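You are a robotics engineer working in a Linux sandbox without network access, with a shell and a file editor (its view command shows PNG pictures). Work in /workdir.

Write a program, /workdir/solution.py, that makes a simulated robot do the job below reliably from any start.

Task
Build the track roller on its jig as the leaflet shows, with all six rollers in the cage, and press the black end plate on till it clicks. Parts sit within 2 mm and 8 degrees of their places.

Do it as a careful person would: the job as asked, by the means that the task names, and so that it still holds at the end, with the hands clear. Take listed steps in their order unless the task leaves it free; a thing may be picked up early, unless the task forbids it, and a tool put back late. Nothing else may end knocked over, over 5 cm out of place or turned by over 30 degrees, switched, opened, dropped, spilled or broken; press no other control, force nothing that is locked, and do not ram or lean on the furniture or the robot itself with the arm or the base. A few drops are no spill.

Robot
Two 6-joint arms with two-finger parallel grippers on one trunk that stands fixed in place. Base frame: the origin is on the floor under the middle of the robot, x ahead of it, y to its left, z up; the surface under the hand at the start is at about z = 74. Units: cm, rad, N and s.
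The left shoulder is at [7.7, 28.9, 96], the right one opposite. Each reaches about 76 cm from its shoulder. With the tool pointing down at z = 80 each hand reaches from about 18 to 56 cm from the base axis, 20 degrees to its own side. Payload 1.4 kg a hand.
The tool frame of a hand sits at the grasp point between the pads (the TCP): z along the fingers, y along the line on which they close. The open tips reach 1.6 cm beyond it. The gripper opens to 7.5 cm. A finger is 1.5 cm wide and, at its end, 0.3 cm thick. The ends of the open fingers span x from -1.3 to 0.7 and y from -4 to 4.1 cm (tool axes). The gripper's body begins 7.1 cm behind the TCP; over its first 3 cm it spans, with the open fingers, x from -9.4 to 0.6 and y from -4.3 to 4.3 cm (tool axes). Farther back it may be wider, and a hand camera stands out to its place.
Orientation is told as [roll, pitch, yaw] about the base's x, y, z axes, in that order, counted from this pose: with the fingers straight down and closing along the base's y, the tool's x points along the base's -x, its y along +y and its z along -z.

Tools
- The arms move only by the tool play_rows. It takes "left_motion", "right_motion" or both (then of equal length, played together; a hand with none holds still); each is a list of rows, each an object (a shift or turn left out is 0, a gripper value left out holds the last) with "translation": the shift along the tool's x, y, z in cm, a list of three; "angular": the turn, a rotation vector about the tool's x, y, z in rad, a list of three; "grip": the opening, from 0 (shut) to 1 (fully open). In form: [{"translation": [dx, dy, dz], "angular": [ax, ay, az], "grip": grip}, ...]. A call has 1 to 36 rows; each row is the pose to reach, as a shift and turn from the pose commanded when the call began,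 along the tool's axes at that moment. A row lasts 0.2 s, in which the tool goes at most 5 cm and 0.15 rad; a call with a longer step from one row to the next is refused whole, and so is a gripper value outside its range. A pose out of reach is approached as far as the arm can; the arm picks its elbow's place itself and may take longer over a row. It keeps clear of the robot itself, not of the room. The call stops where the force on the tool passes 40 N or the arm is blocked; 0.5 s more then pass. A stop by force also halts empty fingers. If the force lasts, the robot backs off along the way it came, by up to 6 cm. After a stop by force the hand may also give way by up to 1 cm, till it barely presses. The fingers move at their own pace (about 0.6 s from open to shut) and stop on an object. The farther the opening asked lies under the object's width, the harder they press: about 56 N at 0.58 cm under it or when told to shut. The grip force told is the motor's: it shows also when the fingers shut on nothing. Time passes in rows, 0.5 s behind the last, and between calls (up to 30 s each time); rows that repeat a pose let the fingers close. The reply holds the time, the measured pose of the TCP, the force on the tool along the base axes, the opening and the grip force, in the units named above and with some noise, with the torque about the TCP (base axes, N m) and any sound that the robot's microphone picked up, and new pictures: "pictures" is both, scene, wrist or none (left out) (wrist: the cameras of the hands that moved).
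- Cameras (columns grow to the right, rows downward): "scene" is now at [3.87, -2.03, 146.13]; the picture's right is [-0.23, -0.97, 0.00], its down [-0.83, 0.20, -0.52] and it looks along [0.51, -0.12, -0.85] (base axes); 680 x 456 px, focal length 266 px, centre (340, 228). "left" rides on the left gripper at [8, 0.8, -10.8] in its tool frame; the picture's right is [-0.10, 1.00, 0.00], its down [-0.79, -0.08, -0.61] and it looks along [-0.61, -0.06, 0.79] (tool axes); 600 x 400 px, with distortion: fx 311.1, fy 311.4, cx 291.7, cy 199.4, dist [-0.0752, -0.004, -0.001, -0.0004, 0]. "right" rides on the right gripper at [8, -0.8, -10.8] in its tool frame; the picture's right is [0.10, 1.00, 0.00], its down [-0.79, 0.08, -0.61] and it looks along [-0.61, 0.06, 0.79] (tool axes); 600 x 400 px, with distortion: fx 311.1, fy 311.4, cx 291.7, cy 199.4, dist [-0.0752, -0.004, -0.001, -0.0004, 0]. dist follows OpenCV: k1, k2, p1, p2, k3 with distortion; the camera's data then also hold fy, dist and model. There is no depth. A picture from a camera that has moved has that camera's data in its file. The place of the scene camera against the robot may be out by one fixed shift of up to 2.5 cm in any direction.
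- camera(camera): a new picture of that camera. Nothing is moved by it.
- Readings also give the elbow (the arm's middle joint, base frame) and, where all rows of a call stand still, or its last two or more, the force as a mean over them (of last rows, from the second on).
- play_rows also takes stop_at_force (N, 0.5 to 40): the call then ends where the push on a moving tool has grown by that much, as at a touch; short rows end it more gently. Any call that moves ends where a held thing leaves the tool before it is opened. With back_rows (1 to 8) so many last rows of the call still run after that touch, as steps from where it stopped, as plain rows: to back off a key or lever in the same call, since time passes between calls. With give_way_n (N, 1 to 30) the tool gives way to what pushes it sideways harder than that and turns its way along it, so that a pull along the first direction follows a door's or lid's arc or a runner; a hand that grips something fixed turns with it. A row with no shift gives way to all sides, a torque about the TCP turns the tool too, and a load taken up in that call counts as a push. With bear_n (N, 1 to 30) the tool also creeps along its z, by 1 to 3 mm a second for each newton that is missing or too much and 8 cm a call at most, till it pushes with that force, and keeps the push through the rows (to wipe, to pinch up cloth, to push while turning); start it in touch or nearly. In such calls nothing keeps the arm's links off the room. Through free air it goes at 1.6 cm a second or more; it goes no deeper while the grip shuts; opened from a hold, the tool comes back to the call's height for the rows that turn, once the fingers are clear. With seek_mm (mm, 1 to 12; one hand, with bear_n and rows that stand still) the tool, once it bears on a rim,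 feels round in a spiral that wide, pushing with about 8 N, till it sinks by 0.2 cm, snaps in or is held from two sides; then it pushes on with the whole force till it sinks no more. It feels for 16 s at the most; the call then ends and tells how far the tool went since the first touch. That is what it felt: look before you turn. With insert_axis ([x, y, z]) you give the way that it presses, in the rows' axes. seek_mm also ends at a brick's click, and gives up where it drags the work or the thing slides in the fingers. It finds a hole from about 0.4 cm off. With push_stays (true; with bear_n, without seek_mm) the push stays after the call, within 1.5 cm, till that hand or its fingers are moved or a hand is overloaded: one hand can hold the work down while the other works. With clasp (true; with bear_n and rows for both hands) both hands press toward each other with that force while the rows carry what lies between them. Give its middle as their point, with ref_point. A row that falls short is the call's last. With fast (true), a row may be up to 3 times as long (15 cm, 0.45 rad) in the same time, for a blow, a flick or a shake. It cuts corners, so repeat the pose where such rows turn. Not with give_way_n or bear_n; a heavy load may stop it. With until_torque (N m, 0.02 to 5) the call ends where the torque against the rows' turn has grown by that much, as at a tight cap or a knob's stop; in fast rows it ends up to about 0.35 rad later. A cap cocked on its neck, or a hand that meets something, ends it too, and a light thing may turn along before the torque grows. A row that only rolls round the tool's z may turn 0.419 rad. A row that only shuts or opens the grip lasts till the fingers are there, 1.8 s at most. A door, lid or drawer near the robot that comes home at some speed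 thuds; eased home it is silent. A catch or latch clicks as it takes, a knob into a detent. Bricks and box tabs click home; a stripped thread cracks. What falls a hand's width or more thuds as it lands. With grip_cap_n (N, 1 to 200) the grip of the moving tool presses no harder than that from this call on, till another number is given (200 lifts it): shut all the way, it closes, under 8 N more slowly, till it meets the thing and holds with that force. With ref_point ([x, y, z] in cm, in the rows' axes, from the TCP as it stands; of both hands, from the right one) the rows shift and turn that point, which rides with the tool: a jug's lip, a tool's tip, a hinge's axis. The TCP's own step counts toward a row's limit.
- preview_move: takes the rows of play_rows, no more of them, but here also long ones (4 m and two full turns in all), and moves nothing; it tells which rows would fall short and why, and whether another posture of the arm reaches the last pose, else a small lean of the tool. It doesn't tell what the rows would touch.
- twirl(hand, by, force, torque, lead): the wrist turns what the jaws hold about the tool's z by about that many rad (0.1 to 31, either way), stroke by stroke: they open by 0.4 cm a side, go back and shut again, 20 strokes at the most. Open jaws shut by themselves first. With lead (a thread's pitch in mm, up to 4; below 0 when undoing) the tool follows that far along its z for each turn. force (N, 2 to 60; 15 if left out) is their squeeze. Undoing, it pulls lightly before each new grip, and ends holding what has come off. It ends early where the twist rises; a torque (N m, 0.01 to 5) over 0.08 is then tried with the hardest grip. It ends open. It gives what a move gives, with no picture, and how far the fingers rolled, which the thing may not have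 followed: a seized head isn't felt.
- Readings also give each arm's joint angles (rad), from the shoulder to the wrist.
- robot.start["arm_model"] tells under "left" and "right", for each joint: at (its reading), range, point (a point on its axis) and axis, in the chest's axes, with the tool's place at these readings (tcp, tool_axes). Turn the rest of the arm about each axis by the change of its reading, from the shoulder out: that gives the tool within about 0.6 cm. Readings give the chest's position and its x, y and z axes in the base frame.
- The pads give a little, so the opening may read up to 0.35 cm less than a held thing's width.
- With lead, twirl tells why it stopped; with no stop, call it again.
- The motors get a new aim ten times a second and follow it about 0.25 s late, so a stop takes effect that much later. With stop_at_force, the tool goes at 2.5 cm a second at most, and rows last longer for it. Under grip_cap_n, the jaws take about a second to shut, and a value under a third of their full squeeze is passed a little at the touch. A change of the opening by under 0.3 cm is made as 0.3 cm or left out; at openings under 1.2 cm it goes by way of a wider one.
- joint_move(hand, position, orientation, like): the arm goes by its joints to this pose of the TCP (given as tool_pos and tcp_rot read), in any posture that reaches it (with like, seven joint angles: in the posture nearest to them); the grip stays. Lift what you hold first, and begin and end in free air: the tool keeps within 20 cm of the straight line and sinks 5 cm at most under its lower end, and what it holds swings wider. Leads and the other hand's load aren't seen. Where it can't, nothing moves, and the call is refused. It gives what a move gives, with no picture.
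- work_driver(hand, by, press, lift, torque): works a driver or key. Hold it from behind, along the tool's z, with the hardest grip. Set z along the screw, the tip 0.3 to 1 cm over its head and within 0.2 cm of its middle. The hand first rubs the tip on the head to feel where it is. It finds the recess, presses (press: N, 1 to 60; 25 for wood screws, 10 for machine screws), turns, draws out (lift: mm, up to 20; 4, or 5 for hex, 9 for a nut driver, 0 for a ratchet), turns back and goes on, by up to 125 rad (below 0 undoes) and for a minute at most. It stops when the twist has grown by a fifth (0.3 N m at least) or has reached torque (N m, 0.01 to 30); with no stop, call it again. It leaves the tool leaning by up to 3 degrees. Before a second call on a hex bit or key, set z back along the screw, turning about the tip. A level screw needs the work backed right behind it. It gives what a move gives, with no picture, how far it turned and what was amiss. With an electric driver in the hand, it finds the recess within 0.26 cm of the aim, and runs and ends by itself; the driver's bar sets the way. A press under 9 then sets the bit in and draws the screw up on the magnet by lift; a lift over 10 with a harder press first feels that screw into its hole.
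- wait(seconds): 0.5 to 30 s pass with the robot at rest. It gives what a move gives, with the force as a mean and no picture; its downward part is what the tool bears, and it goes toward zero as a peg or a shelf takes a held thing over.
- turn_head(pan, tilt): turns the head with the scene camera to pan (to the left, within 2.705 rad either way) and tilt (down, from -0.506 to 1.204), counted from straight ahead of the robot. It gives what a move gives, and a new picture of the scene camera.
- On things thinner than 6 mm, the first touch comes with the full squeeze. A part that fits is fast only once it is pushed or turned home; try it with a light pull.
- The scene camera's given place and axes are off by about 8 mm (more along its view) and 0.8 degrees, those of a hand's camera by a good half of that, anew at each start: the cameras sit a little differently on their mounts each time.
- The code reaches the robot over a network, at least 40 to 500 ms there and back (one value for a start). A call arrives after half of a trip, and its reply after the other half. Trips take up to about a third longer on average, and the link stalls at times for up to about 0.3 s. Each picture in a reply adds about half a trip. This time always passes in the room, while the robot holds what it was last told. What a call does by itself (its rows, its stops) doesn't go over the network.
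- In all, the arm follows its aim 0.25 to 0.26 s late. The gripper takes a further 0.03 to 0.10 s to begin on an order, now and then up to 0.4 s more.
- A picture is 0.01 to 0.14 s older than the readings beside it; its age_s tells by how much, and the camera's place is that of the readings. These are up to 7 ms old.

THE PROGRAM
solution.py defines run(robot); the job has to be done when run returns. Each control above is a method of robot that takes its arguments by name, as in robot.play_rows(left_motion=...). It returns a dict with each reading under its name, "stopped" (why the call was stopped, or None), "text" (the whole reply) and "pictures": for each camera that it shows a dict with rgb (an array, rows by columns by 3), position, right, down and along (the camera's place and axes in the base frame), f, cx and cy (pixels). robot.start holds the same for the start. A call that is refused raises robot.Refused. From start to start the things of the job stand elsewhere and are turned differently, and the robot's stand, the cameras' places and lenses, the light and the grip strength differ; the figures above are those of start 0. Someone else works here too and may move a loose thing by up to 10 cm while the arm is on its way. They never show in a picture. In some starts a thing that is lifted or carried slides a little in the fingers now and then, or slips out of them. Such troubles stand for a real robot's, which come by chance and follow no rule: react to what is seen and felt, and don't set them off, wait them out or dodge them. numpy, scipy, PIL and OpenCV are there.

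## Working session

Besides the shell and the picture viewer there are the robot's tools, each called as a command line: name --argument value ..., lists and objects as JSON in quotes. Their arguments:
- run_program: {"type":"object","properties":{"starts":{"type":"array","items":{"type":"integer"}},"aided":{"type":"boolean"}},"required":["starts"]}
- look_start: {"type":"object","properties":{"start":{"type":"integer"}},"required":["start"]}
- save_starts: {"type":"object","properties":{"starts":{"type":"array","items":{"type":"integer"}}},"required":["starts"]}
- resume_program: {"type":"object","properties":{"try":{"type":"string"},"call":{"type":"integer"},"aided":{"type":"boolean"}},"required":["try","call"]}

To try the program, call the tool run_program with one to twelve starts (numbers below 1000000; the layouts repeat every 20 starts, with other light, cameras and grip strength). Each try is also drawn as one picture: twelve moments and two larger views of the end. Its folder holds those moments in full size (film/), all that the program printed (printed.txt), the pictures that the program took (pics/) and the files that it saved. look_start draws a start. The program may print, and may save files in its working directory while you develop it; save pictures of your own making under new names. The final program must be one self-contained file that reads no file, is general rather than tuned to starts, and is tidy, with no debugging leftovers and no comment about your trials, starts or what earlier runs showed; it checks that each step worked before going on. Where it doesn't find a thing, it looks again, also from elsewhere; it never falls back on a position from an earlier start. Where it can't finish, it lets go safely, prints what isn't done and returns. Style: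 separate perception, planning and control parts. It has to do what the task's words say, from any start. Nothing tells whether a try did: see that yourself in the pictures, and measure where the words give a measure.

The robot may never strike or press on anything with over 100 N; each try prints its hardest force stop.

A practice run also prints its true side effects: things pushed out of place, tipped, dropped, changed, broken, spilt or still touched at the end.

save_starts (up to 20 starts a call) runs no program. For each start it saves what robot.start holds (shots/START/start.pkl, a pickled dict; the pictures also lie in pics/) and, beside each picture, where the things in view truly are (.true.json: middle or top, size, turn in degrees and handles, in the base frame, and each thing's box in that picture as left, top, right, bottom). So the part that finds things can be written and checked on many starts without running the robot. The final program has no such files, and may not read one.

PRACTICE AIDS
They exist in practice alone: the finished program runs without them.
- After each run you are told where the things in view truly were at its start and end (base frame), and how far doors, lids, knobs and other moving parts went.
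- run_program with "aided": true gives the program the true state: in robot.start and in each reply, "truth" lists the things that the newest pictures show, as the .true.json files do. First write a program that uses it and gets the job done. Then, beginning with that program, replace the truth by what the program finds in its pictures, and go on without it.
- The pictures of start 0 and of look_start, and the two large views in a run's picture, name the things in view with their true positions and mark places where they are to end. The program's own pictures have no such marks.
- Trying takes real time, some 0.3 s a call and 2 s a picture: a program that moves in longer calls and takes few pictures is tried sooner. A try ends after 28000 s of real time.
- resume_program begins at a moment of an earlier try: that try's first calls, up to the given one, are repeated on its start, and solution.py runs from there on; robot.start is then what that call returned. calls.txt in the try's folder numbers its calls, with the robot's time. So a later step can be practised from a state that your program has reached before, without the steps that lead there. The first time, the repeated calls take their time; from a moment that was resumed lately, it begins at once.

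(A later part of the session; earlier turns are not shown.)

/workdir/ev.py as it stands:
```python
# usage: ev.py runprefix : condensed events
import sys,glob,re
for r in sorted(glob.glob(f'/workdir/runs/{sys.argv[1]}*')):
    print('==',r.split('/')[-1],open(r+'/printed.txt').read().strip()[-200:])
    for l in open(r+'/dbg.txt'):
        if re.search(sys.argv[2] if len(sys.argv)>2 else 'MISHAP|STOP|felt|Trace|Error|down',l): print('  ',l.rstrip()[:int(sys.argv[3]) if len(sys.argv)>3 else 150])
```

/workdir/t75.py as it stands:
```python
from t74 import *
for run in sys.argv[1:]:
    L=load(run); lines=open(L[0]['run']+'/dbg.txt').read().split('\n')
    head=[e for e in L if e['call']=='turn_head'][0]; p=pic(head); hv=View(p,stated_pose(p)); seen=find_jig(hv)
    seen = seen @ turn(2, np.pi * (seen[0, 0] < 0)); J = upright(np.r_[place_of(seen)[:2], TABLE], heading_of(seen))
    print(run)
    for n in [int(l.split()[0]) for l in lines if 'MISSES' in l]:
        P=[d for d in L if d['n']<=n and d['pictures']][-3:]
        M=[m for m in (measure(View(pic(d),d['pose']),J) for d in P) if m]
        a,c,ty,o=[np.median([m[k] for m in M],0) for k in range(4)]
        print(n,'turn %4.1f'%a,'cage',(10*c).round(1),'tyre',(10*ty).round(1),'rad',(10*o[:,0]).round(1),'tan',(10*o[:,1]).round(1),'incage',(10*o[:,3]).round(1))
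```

run_program --starts '[1312,1457,1474,1446]' --aided true

```text
start 1312: the program ran to its end; ended at 1773 s after 611 calls; force stops 0; side effects: none; picture: runs/045_start1312/film.png
truly, at the start (base frame, cm): flanged inner race middle [23.1, 27.4, 75.8], turned 24.0 degrees; brass cage middle [33.5, 21.0, 74.9], turned 107.0 degrees; steel tyre middle [33.4, 32.8, 75.2], turned 135.0 degrees; bearing roller middle [23.1, 18.5, 75.0], turned -96.0 degrees; bearing roller middle [38.7, 19.8, 75.0], turned 130.0 degrees; bearing roller middle [42.8, 9.7, 75.0], turned 101.0 degrees; bearing roller middle [41.2, 1.6, 75.0], turned 1.0 degrees; bearing roller middle [35.6, 11.8, 75.8], turned 55.0 degrees; bearing roller middle [46.3, -0.3, 75.0], turned -100.0 degrees; black end plate middle [18.7, -2.0, 74.4], turned -68.0 degrees; roller block middle [32.3, -5.0, 74.6], turned -90.0 degrees; blue hose plug middle [32.9, 41.4, 74.7], turned -180.0 degrees; green hose plug middle [23.9, 43.9, 74.7], turned -180.0 degrees; green steel type middle [34.9, -20.3, 77.0], turned -90.0 degrees; purple steel type middle [39.7, -20.3, 77.0], turned -90.0 degrees; red steel type middle [34.9, -24.7, 77.0], turned 0.0 degrees
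truly, at the end (base frame, cm): flanged inner race middle [33.8, 8.5, 77.8], turned -97.0 degrees; steel tyre middle [33.8, 8.5, 77.7], turned 145.0 degrees; black end plate middle [33.8, 8.5, 79.3], turned 172.0 degrees; green hose plug middle [23.9, 43.9, 74.7], turned -180.0 degrees; blue steel type middle [34.9, -51.3, 77.0], turned 0.0 degrees; red hose plug middle [28.4, 56.9, 74.7], turned -180.0 degrees; orange steel type middle [34.9, -55.7, 77.0], turned -90.0 degrees; blue hose plug middle [32.9, 41.4, 74.7], turned -180.0 degrees; yellow steel type middle [39.7, -51.3, 77.0], turned -90.0 degrees; type block middle [37.3, -53.5, 75.1], turned -90.0 degrees; yellow hose plug middle [37.4, 54.9, 74.7], turned -180.0 degrees; brass wedge middle [45.8, -43.0, 77.2], turned -90.0 degrees; red steel type middle [34.9, -24.7, 77.0], turned 0.0 degrees; wedge block middle [45.8, -43.0, 75.2], turned -90.0 degrees; white steel type middle [39.7, -24.7, 77.0], turned -180.0 degrees; green steel type middle [34.9, -20.3, 77.0], turned -90.0 degrees
The track roller is built.

start 1457: the program ran to its end; ended at 1793 s after 663 calls; force stops 0; side effects: none; picture: runs/045_start1457/film.png
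truly, at the start (base frame, cm): flanged inner race middle [45.9, 18.7, 75.8], turned -10.0 degrees; brass cage middle [40.5, -13.8, 74.9], turned -120.0 degrees; steel tyre middle [57.4, 10.8, 75.2], turned -57.0 degrees; bearing roller middle [33.2, -9.8, 75.0], turned 89.0 degrees; bearing roller middle [45.7, -20.5, 75.0], turned -162.0 degrees; bearing roller middle [53.6, -13.4, 75.0], turned -125.0 degrees; bearing roller middle [37.0, 11.1, 75.0], turned 168.0 degrees; bearing roller middle [33.9, 3.9, 75.0], turned 67.0 degrees; bearing roller middle [33.7, -0.9, 75.0], turned -76.0 degrees; black end plate middle [28.7, 7.0, 74.4], turned -75.0 degrees; blue hose plug middle [18.8, 27.8, 74.7], turned -135.0 degrees; roller block middle [51.1, -5.4, 74.6], turned -45.0 degrees; leaflet middle [61.1, 30.6, 87.3], turned -41.0 degrees
truly, at the end (base frame, cm): flanged inner race middle [42.6, 5.2, 77.8], turned -60.0 degrees; steel tyre middle [42.6, 5.1, 77.7], turned -76.0 degrees; black end plate middle [42.6, 5.2, 79.3], turned -32.0 degrees; hose chart middle [27.0, 65.9, 87.3], turned -45.0 degrees; blue hose plug middle [18.8, 27.8, 74.7], turned -135.0 degrees
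The track roller is built.

start 1474: the program ran to its end; ended at 1825 s after 657 calls; force stops 0; side effects: none; picture: runs/045_start1474/film.png
truly, at the start (base frame, cm): flanged inner race middle [37.8, 1.2, 75.8], turned 70.0 degrees; brass cage middle [48.9, 23.3, 74.9], turned -5.0 degrees; steel tyre middle [62.4, 4.3, 75.2], turned -165.0 degrees; bearing roller middle [32.3, -5.1, 75.0], turned 101.0 degrees; bearing roller middle [36.7, -12.1, 75.0], turned 63.0 degrees; bearing roller middle [46.2, -19.0, 75.0], turned 104.0 degrees; bearing roller middle [48.9, -3.7, 74.6], turned 179.0 degrees; bearing roller middle [55.8, 6.9, 75.0], turned -15.0 degrees; bearing roller middle [54.0, 15.8, 75.0], turned 26.0 degrees; black end plate middle [63.3, -7.1, 74.4], turned -46.0 degrees; roller block middle [47.3, -10.0, 74.6], turned -90.0 degrees; green steel type middle [49.9, -25.3, 77.0], turned -90.0 degrees; red steel type middle [49.9, -29.7, 77.0], turned 0.0 degrees; purple steel type middle [54.7, -25.3, 77.0], turned -90.0 degrees; type block middle [52.3, -27.5, 75.1], turned -90.0 degrees; green hose plug middle [38.9, 38.9, 74.7], turned -180.0 degrees
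truly, at the end (base frame, cm): flanged inner race middle [48.8, 3.5, 77.8], turned 80.0 degrees; steel tyre middle [48.7, 3.6, 77.7], turned -175.0 degrees; black end plate middle [48.8, 3.5, 79.3], turned -26.0 degrees; green hose plug middle [38.9, 38.9, 74.7], turned -180.0 degrees; red hose plug middle [43.4, 51.9, 74.7], turned -180.0 degrees; blue steel type middle [49.9, -56.3, 77.0], turned 0.0 degrees; blue hose plug middle [47.9, 36.4, 74.7], turned -180.0 degrees; orange steel type middle [49.9, -60.7, 77.0], turned -90.0 degrees; yellow hose plug middle [52.4, 49.9, 74.7], turned -180.0 degrees; red steel type middle [49.9, -29.7, 77.0], turned 0.0 degrees; type block middle [52.3, -58.5, 75.1], turned -90.0 degrees; yellow steel type middle [54.7, -56.3, 77.0], turned -90.0 degrees
The track roller is built.

start 1446: the program ran to its end; ended at 1707 s after 577 calls; force stops 0; side effects: none; picture: runs/045_start1446/film.png
truly, at the start (base frame, cm): flanged inner race middle [34.2, 4.6, 75.8], turned -137.0 degrees; brass cage middle [19.9, 2.6, 74.9], turned 46.0 degrees; steel tyre middle [41.7, -15.4, 75.2], turned -160.0 degrees; bearing roller middle [40.6, -25.0, 75.0], turned -15.0 degrees; bearing roller middle [23.6, -37.0, 75.0], turned -79.0 degrees; bearing roller middle [41.4, 2.9, 75.0], turned -12.0 degrees; bearing roller middle [48.6, 1.1, 75.0], turned -42.0 degrees; bearing roller middle [21.7, -21.5, 75.0], turned 40.0 degrees; bearing roller middle [41.5, -34.2, 75.0], turned -81.0 degrees; black end plate middle [47.3, -23.7, 74.4], turned 98.0 degrees; green steel type middle [34.9, -40.3, 77.0], turned -90.0 degrees; purple steel type middle [39.7, -40.3, 77.0], turned -90.0 degrees; red steel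 type middle [34.9, -44.7, 77.0], turned 0.0 degrees; white steel type middle [39.7, -44.7, 77.0], turned -180.0 degrees; type block middle [37.3, -42.5, 75.1], turned -90.0 degrees; roller block middle [32.3, -25.0, 74.6], turned -90.0 degrees
truly, at the end (base frame, cm): flanged inner race middle [33.8, -11.5, 77.8], turned -157.0 degrees; brass cage middle [33.8, -11.5, 77.4], turned 30.0 degrees; steel tyre middle [33.8, -11.5, 77.7], turned -101.0 degrees; black end plate middle [33.8, -11.5, 79.3], turned 78.0 degrees; red steel type middle [34.9, -44.7, 77.0], turned 0.0 degrees; green steel type middle [34.9, -40.3, 77.0], turned -90.0 degrees; red hose plug middle [28.4, 36.9, 74.7], turned -180.0 degrees; white steel type middle [39.7, -44.7, 77.0], turned -180.0 degrees; type block middle [37.3, -42.5, 75.1], turned -90.0 degrees; purple steel type middle [39.7, -40.3, 77.0], turned -90.0 degrees; yellow hose plug middle [37.4, 34.9, 74.7], turned -180.0 degrees; green hose plug middle [23.9, 23.9, 74.7], turned -180.0 degrees; roller block middle [32.3, -25.0, 74.6], turned -90.0 degrees; blue steel type middle [34.9, -71.3, 77.0], turned 0.0 degrees; brass wedge middle [45.8, -63.0, 77.2], turned -90.0 degrees; yellow steel type middle [39.7, -71.3, 77.0], turned -90.0 degrees
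The track roller is built.
```

```bash
cd /workdir; ls; ls bak; ls -d */ | head -30; python ev.py 045 'MISSES|WHICH|CENTRE|TURN|MISHAP' 140
```

```text
H.pkl
S.pkl
S17.pkl
a.png
al.pkl
b.png
bak
base.py
c.png
cal.pkl
chk.py
dev.py
dev_data.py
dev_drop.py
dev_ghost.py
dev_pinch.py
dev_roll.py
dev_topple.py
dev_turn.py
e1.py
e2.py
e3.py
e4.py
e5.py
ed.py
ev.py
final.sh
insp.pkl
iv.pkl
lay.py
ld.pkl
lib.py
mk.sh
mont.py
old
pics
replay.py
rl.pkl
runs
shots
show.py
six.py
solution.py
src
st305.pkl
start0
strip.py
t1.py
t10.py
t11.py
t12.py
t13.py
t14.py
t15.py
t16.py
t17.py
t18.py
t19.py
t2.py
t20.py
t21.py
t22.py
t23.py
t24.py
t25.py
t26.py
t27.py
t28.py
t29.py
t3.py
t30.py
t31.py
t32.py
t33.py
t34.py
t35.py
t36.py
t37.py
t38.py
t39.py
t4.py
t40.py
t41.py
t42.py
t43.py
t44.py
t45.py
t46.py
t47.py
t48.py
t49.py
t5.py
t50.py
t51.py
t52.py
t53.py
t54.py
t55.py
t56.py
t57.py
t58.py
t59.py
t6.py
t60.py
t61.py
t62.py
t63.py
t64.py
t65.py
t66.py
t67.py
t68.py
t69.py
t69.txt
t7.py
t70.py
t71.py
t72.py
t73.py
t74.py
t75.py
t8.py
t9.py
tol.py
vis.py
wrapfmt.py
x1.py
x2.py
x3.py
final_a.py
final_b.py
src_24152140.tgz
src_24153452.tgz
src_24153540.tgz
src_24154841.tgz
src_24163321.tgz
src_24165925.tgz
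src_24185152.tgz
src_24200544.tgz
src_24205303.tgz
src_24211941.tgz
src_24212034.tgz
src_24212043.tgz
src_24221148.tgz
src_24221918.tgz
src_24225850.tgz
src_24231452.tgz
src_24235442.tgz
src_25010527.tgz
src_25014713.tgz
src_25031652.tgz
bak/
old/
pics/
runs/
shots/
src/
start0/
== 045_start1312 The track roller is built.
   406 MISSES [1.0 0.3 1.0 1.3 1.2 0.5]
   406 WHICH 1
   413 CENTRE 5.89 0.81 0.56
   427 MISSES [1.4 0.7 1.1 1.3 1.0 0.5]
   427 WHICH 1
   436 CENTRE 5.89 -0.30 -0.34
   450 MISSES [1.5 0.3 0.8 0.7 0.6 0.3]
   450 WHICH 0
   458 CENTRE 5.89 -0.26 -0.94
   472 MISSES [0.3 0.6 0.4 0.9 0.3 0.4]
   472 WHICH 3
   479 CENTRE 5.89 2.16 -0.52
   493 MISSES [0.7 0.5 0.2 1.0 0.2 0.4]
   493 WHICH 3
   501 CENTRE 5.89 1.88 -0.07
   515 MISSES [0.6 0.4 0.2 1.1 0.3 0.5]
   515 WHICH 3
   523 CENTRE 5.89 1.79 -0.65
   537 MISSES [0.6 0.5 0.6 0.7 0.7 0.4]
   537 WHICH 3
   545 CENTRE 5.89 1.74 0.21
   559 MISSES [0.7 0.9 0.6 0.4 0.5 0.6] -0.83
== 045_start1446 The track roller is built.
   371 MISSES [0.3 1.4 1.1 1.3 0.3 0.9]
   371 WHICH 1
   378 CENTRE 5.89 -0.02 -0.27
   393 MISSES [0.3 0.4 0.4 1.5 0.6 1.4]
   393 WHICH 2
   400 CENTRE 5.89 -1.49 -0.32
   415 MISSES [0.4 0.2 0.8 1.3 0.2 1.0]
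   415 WHICH 2
   422 CENTRE 5.89 -4.24 -0.15
   437 MISSES [0.2 0.3 0.5 0.8 0.4 1.4]
   437 WHICH 2
   444 CENTRE 5.89 -1.42 -0.51
   459 MISSES [0.2 0.2 0.2 0.9 1.0 1.1]
   459 WHICH 4
   466 CENTRE 5.89 0.14 -0.57
   481 MISSES [0.3 0.2 0.0 0.6 0.4 1.3]
   481 WHICH 2
   489 CENTRE 5.89 -1.12 -1.12
   504 MISSES [0.8 0.3 0.8 1.3 0.6 0.4]
   504 WHICH 5
   511 CENTRE 5.89 0.41 -0.05
   526 MISSES [0.6 0.3 0.4 1.5 0.8 0.6] 0.43
== 045_start1457 The track roller is built.
   439 MISSES [1.2 0.8 0.4 0.5 1.3 0.7]
   439 WHICH 0
   447 CENTRE 5.87 -8.19 -0.39
   462 MISSES [1.7 0.7 0.1 0.7 0.9 0.3]
   462 WHICH 0
   469 CENTRE 5.87 -6.45 -0.65
   484 MISSES [0.6 0.8 0.6 0.8 1.0 0.6]
   484 WHICH 2
   491 CENTRE 5.88 4.34 0.78
   505 MISSES [0.9 0.7 0.3 0.9 1.0 0.1]
   505 WHICH 2
   513 CENTRE 5.87 -5.02 -0.05
   528 MISSES [1.0 0.7 0.3 0.3 1.0 0.4]
   528 WHICH 2
   536 CENTRE 5.88 -5.57 0.00
   551 MISSES [1.1 0.6 0.4 0.1 1.0 0.5]
   551 WHICH 1
   559 CENTRE 5.87 3.88 -0.34
   574 MISSES [0.8 0.6 0.2 0.2 0.7 0.3]
   574 WHICH 1
   583 CENTRE 5.88 5.85 -0.53
   599 MISSES [0.8 0.2 0.2 0.2 0.7 0.3] -0.25
   615 MISHAP the end plate left the fingers
== 045_start1474 The track roller is built.
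   434 MISSES [0.2 0.4 0.2 1.5 0.6 0.4]
   434 WHICH 4
   441 CENTRE 5.88 -31.84 -0.57
   456 MISSES [0.1 0.5 0.3 0.4 0.2 0.8]
   456 WHICH 5
   464 CENTRE 5.88 -1.02 -1.47
   478 MISSES [0.2 0.2 0.3 0.6 0.1 0.5]
   478 WHICH 4
   485 CENTRE 5.88 -31.47 -1.11
   500 MISSES [0.2 0.2 0.3 0.4 0.4 0.5]
   500 WHICH 4
   508 CENTRE 5.88 -30.56 -1.13
   523 MISSES [0.5 0.7 0.5 1.0 0.4 0.2]
   523 WHICH 2
   532 CENTRE 5.88 0.05 -0.57
   546 MISSES [0.3 0.2 0.3 0.7 0.4 0.5]
   546 WHICH 4
   555 CENTRE 5.88 -29.87 -1.72
   570 MISSES [0.2 0.3 0.2 0.3 0.4 0.5]
   570 WHICH 0
   578 CENTRE 5.88 -39.23 -1.71
   592 MISSES [0.1 0.4 0.5 0.7 0.3 0.3] 0.68
```

```bash
cd /workdir; python t75.py 045_start1312 045_start1446 045_start1457 045_start1474 2>&1 | cut -c1-160; cat dev_pinch.py; wc -l src/*.py
```

```text
045_start1312
406 turn  0.8 cage [0.2 0.8] tyre [0.5 1.3] rad [ 0.5  0.6  0.5  0.7 -0.2  0.1] tan [ 0.8 -0.2  0.3 -1.1  0.   0.8] incage [-0.1  0.   0.8 -0.7 -0.3  0.1]
427 turn  0.7 cage [0.1 0.8] tyre [0.3 1.4] rad [ 0.5  0.9  0.3  0.4 -0.5 -0.4] tan [ 0.7  0.1 -0.5 -1.1  0.6  0.9] incage [-0.1  0.  -0.2 -0.5  0.3  0.2]
450 turn  0.7 cage [0.2 0.3] tyre [ 0.4 -0.3] rad [ 0.2  0.4  0.2  0.9 -0.1  0.4] tan [ 0.2  0.6  0.4 -0.3  0.3  0.7] incage [-0.1  0.7  0.7 -0.4 -0.3  0.3]
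472 turn  0.9 cage [ 0. -0.] tyre [-0.2 -0.1] rad [ 0.   0.1  0.   0.9  0.2 -0.1] tan [ 0.3 -0.2  0.3 -0.2  0.5  0.6] incage [ 0.2 -0.4 -0.2 -0.6  0.2  0.3]
493 turn  0.9 cage [ 0.1 -0.1] tyre [0.5 0.5] rad [-0.7  0.1  0.1  0.7  0.1  0.1] tan [ 0.2 -0.1  0.3 -0.3  0.5  0.2] incage [ 0.2 -0.4 -0.3 -0.7  0.3  0.5]
515 turn  0.8 cage [ 0.1 -0. ] tyre [ 0.1 -0.3] rad [-0.7  0.2  0.1  0.9  0.1  0.1] tan [ 0.2 -0.   0.4 -0.4  0.4  0.1] incage [ 0.  -0.4 -0.2 -0.7  0.2  0.3]
537 turn  0.8 cage [0.4 0.1] tyre [0.7 0.4] rad [-0.5  0.5  0.9  0.5 -0.   0.4] tan [ 0.2  0.5  0.7 -0.4  0.5  0.6] incage [ 0.   0.8  0.6 -0.8 -0.3  0.1]
559 turn  1.0 cage [ 0.4 -0. ] tyre [-0.1  0.2] rad [-0.6  0.2 -0.3 -0.2 -0.4  0.3] tan [ 0.4 -0.  -0.4 -0.4  0.9  0.6] incage [ 0.2  0.2 -0.5 -1.2  0.1  0.5]
045_start1446
371 turn -0.7 cage [-0.   0.6] tyre [-0.5  0.8] rad [0.1 1.4 1.  0.7 0.3 0.2] tan [ 0.9  0.2 -0.6 -0.8  0.2  0.1] incage [ 0.6  0.3 -0.4 -0.1  0.7  0.2]
393 turn -0.7 cage [-0.1  0.2] tyre [-0.6  0. ] rad [-0.2  0.1  0.9  0.6  0.4  0.4] tan [ 0.4  0.3 -1.  -1.   0.   0.1] incage [ 0.6  0.1 -0.6 -0.6  0.3  0.2]
415 turn -0.8 cage [0.2 0.4] tyre [-0.1 -0.2] rad [-0.1  0.4  0.5  0.1  0.2  0.4] tan [ 0.6  0.2 -1.2 -0.7 -0.   0.1] incage [ 0.8  0.4 -0.6 -0.6 -0.   0.3]
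437 turn -0.7 cage [-0.1  0.1] tyre [-0.3 -0.3] rad [-0.1  0.5  0.1  0.6  0.4  0.5] tan [ 0.5  0.3 -0.5 -0.9 -0.1 -0.1] incage [ 0.4  0.3 -0.4 -0.7  0.   0.1]
459 turn -0.8 cage [-0.  -0.1] tyre [-0.  -0.2] rad [-0.1 -0.   0.4  0.6  0.5  0. ] tan [ 0.1  0.1 -0.2 -0.6  0.  -0.2] incage [ 0.6  0.2 -0.3 -0.5  0.3  0.1]
481 turn -0.7 cage [0.  0.1] tyre [-0.   0.8] rad [-0.  -0.   0.5  0.2  0.4  0.1] tan [ 0.2  0.3 -0.4 -1.3  0.1 -0. ] incage [ 0.5  0.1 -0.3 -0.8  0.6  0.1]
504 turn -0.4 cage [0.8 0.1] tyre [1. 0.] rad [ 0.8 -0.1 -0.5 -0.4  0.6  0.9] tan [-0.  -0.4 -1.1 -0.1  0.4  0.1] incage [ 0.5  0.4 -0.5 -0.5 -0.4 -0.3]
526 turn -0.4 cage [ 0.7 -0.1] tyre [0.  0.6] rad [ 0.3 -0.2 -0.  -0.1  0.7  0.9] tan [-0.2 -0.2 -0.6 -0.5  0.4  0. ] incage [ 0.5  0.1 -0.3 -0.5 -0.3  0. ]
045_start1457
439 turn  0.5 cage [-0.1  0.4] tyre [-0.9  0.6] rad [ 0.8  0.2  0.5 -0.6 -0.9  0.4] tan [ 0.9 -0.3  0.2 -0.6  0.2  1.2] incage [ 0.5 -0.2  0.3 -0.6  0.1  0.6]
462 turn  0.4 cage [-0.3  0.4] tyre [-0.4  0.2] rad [ 1.5  0.5  0.8 -0.3 -0.1 -0. ] tan [ 0.3  0.3  0.2 -0.6  0.3  1.2] incage [ 0.   0.4  0.6 -0.3  0.1  0.4]
484 turn  0.3 cage [-0.1  0.3] tyre [-0.3 -0.1] rad [-0.   0.4  0.7 -0.4  0.   0.2] tan [ 0.6  0.5  0.4 -0.6  0.4  0.7] incage [ 0.4  0.3  0.7 -0.4  0.3  0.2]
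505 turn  0.3 cage [-0.4  0.3] tyre [-0.7  0.2] rad [-0.   0.5  0.8  0.1 -0.2  0.1] tan [ 0.6  0.4  0.2 -0.7  0.1  1. ] incage [ 0.4  0.5  0.5 -0.4 -0.   0.6]
528 turn  0.4 cage [-0.3  0.3] tyre [-0.4 -0.4] rad [-0.  -0.   0.1 -0.3 -0.6  0. ] tan [ 1.  -0.1 -0.2 -0.6  0.2  0.9] incage [ 0.5 -0.3  0.1 -0.3  0.1  0.6]
551 turn  0.5 cage [-0.2  0.4] tyre [-0.3 -0.6] rad [ 0.1 -0.3  0.1 -0.7 -0.6  0.1] tan [ 1.1 -0.2  0.1 -0.6  0.1  1.1] incage [ 0.7 -0.2  0.1 -0.5  0.2  0.6]
574 turn  0.3 cage [-0.1  0.2] tyre [-0.7 -0.4] rad [-0.  -0.3  0.1 -0.5 -0.4  0.1] tan [ 0.5 -0.1  0.3 -0.7  0.1  0.8] incage [ 0.2 -0.2  0.3 -0.5  0.2  0.6]
599 turn  0.2 cage [-0.  -0.1] tyre [-0.4 -0.6] rad [-0.1 -0.3  0.1 -0.  -0.1  0.1] tan [ 0.7 -0.1  0.4 -0.4  0.1  0.8] incage [ 0.6 -0.2  0.2 -0.5  0.1  0.8]
045_start1474
434 turn -0.3 cage [-0.1 -0.2] tyre [-0.4 -0.5] rad [-0.1  0.2  0.3 -0.   1.3  0.6] tan [-0.5 -0.1 -0.1  0.4 -0.7  0.1] incage [-0.1 -0.3 -0.1  0.6 -0.4  0.4]
456 turn -0.3 cage [-0.2 -0.2] tyre [-0.4  0.1] rad [ 0.1 -0.2 -0.4 -0.2 -0.2  0.1] tan [-0.6 -0.2  0.3  0.5 -0.3  0.2] incage [-0.4 -0.4  0.1  0.2 -0.5  0.2]
478 turn -0.4 cage [-0.4  0.1] tyre [-1.2  0.3] rad [ 0.1 -0.2 -0.2 -0.   0.2  0.1] tan [-0.3  0.2  0.2  0.  -0.5  0.1] incage [-0.5 -0.1  0.2  0.1 -0.4  0.3]
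500 turn -0.6 cage [-0.4  0.3] tyre [-0.5  0.9] rad [ 0.1 -0.2 -0.2 -0.2  0.2 -0.1] tan [-0.2 -0.2  0.1  0.1 -0.3  0.2] incage [-0.3 -0.5  0.4  0.3 -0.   0.7]
523 turn -0.4 cage [-0.5  0.4] tyre [-1.   0.9] rad [ 0.1  0.5  0.5  0.2 -0.1  0.4] tan [-0.   0.1 -0.1 -0.3 -1.   0.4] incage [-0.4 -0.6  0.2  0.6 -0.   0.5]
546 turn -0.2 cage [-0.1  0.2] tyre [0.3 0.3] rad [ 0.1  0.5  0.5 -0.2  0.7  0. ] tan [-0.1 -0.4  0.1  0.1 -0.1  0.4] incage [-0.4 -0.4  0.5  0.1 -0.4  0.2]
570 turn -0.4 cage [-0.1  0.2] tyre [0. 1.] rad [ 0.3  0.  -0.2 -0.2  0.2  0.6] tan [-0.1 -0.2 -0.  -0.1 -0.2  0.4] incage [-0.3 -0.3  0.5  0.1 -0.4  0.4]
592 turn -0.7 cage [-0.3  0.4] tyre [-0.8  0.4] rad [ 0.3  0.3 -0.1 -0.3  0.4 -0.1] tan [-0.1 -0.5 -0.1 -0.2 -0.6  0.2] incage [-0.3 -0.6  0.3  0.1 -0.5  0.1]

real_true_up=Job.true_up
def true_up(self):
    self.rounds=getattr(self,'rounds',0)+1
    if self.rounds>7: return real_true_up(self)
    b=self.bench; dbg('MISSES',10*b.roller_misses())
    r=max(b.rollers,key=lambda r: apart(r.foot,b.axis))
    dbg('WHICH',int(round((np.arctan2(*(r.foot-b.axis)[1::-1])-heading_of(b.jig)-np.pi/6)/(np.pi/3)))%6)
    self.handler.centre_tyre(r); return False
Job.true_up=true_up
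   204 src/a_geometry.py
   305 src/b_view.py
   205 src/c_jig.py
   197 src/d_parts.py
   364 src/e1_survey.py
   200 src/e2_close.py
   192 src/e3_astray.py
   398 src/f_plan.py
   209 src/g_arm.py
   731 src/h_job.py
  3005 total
```

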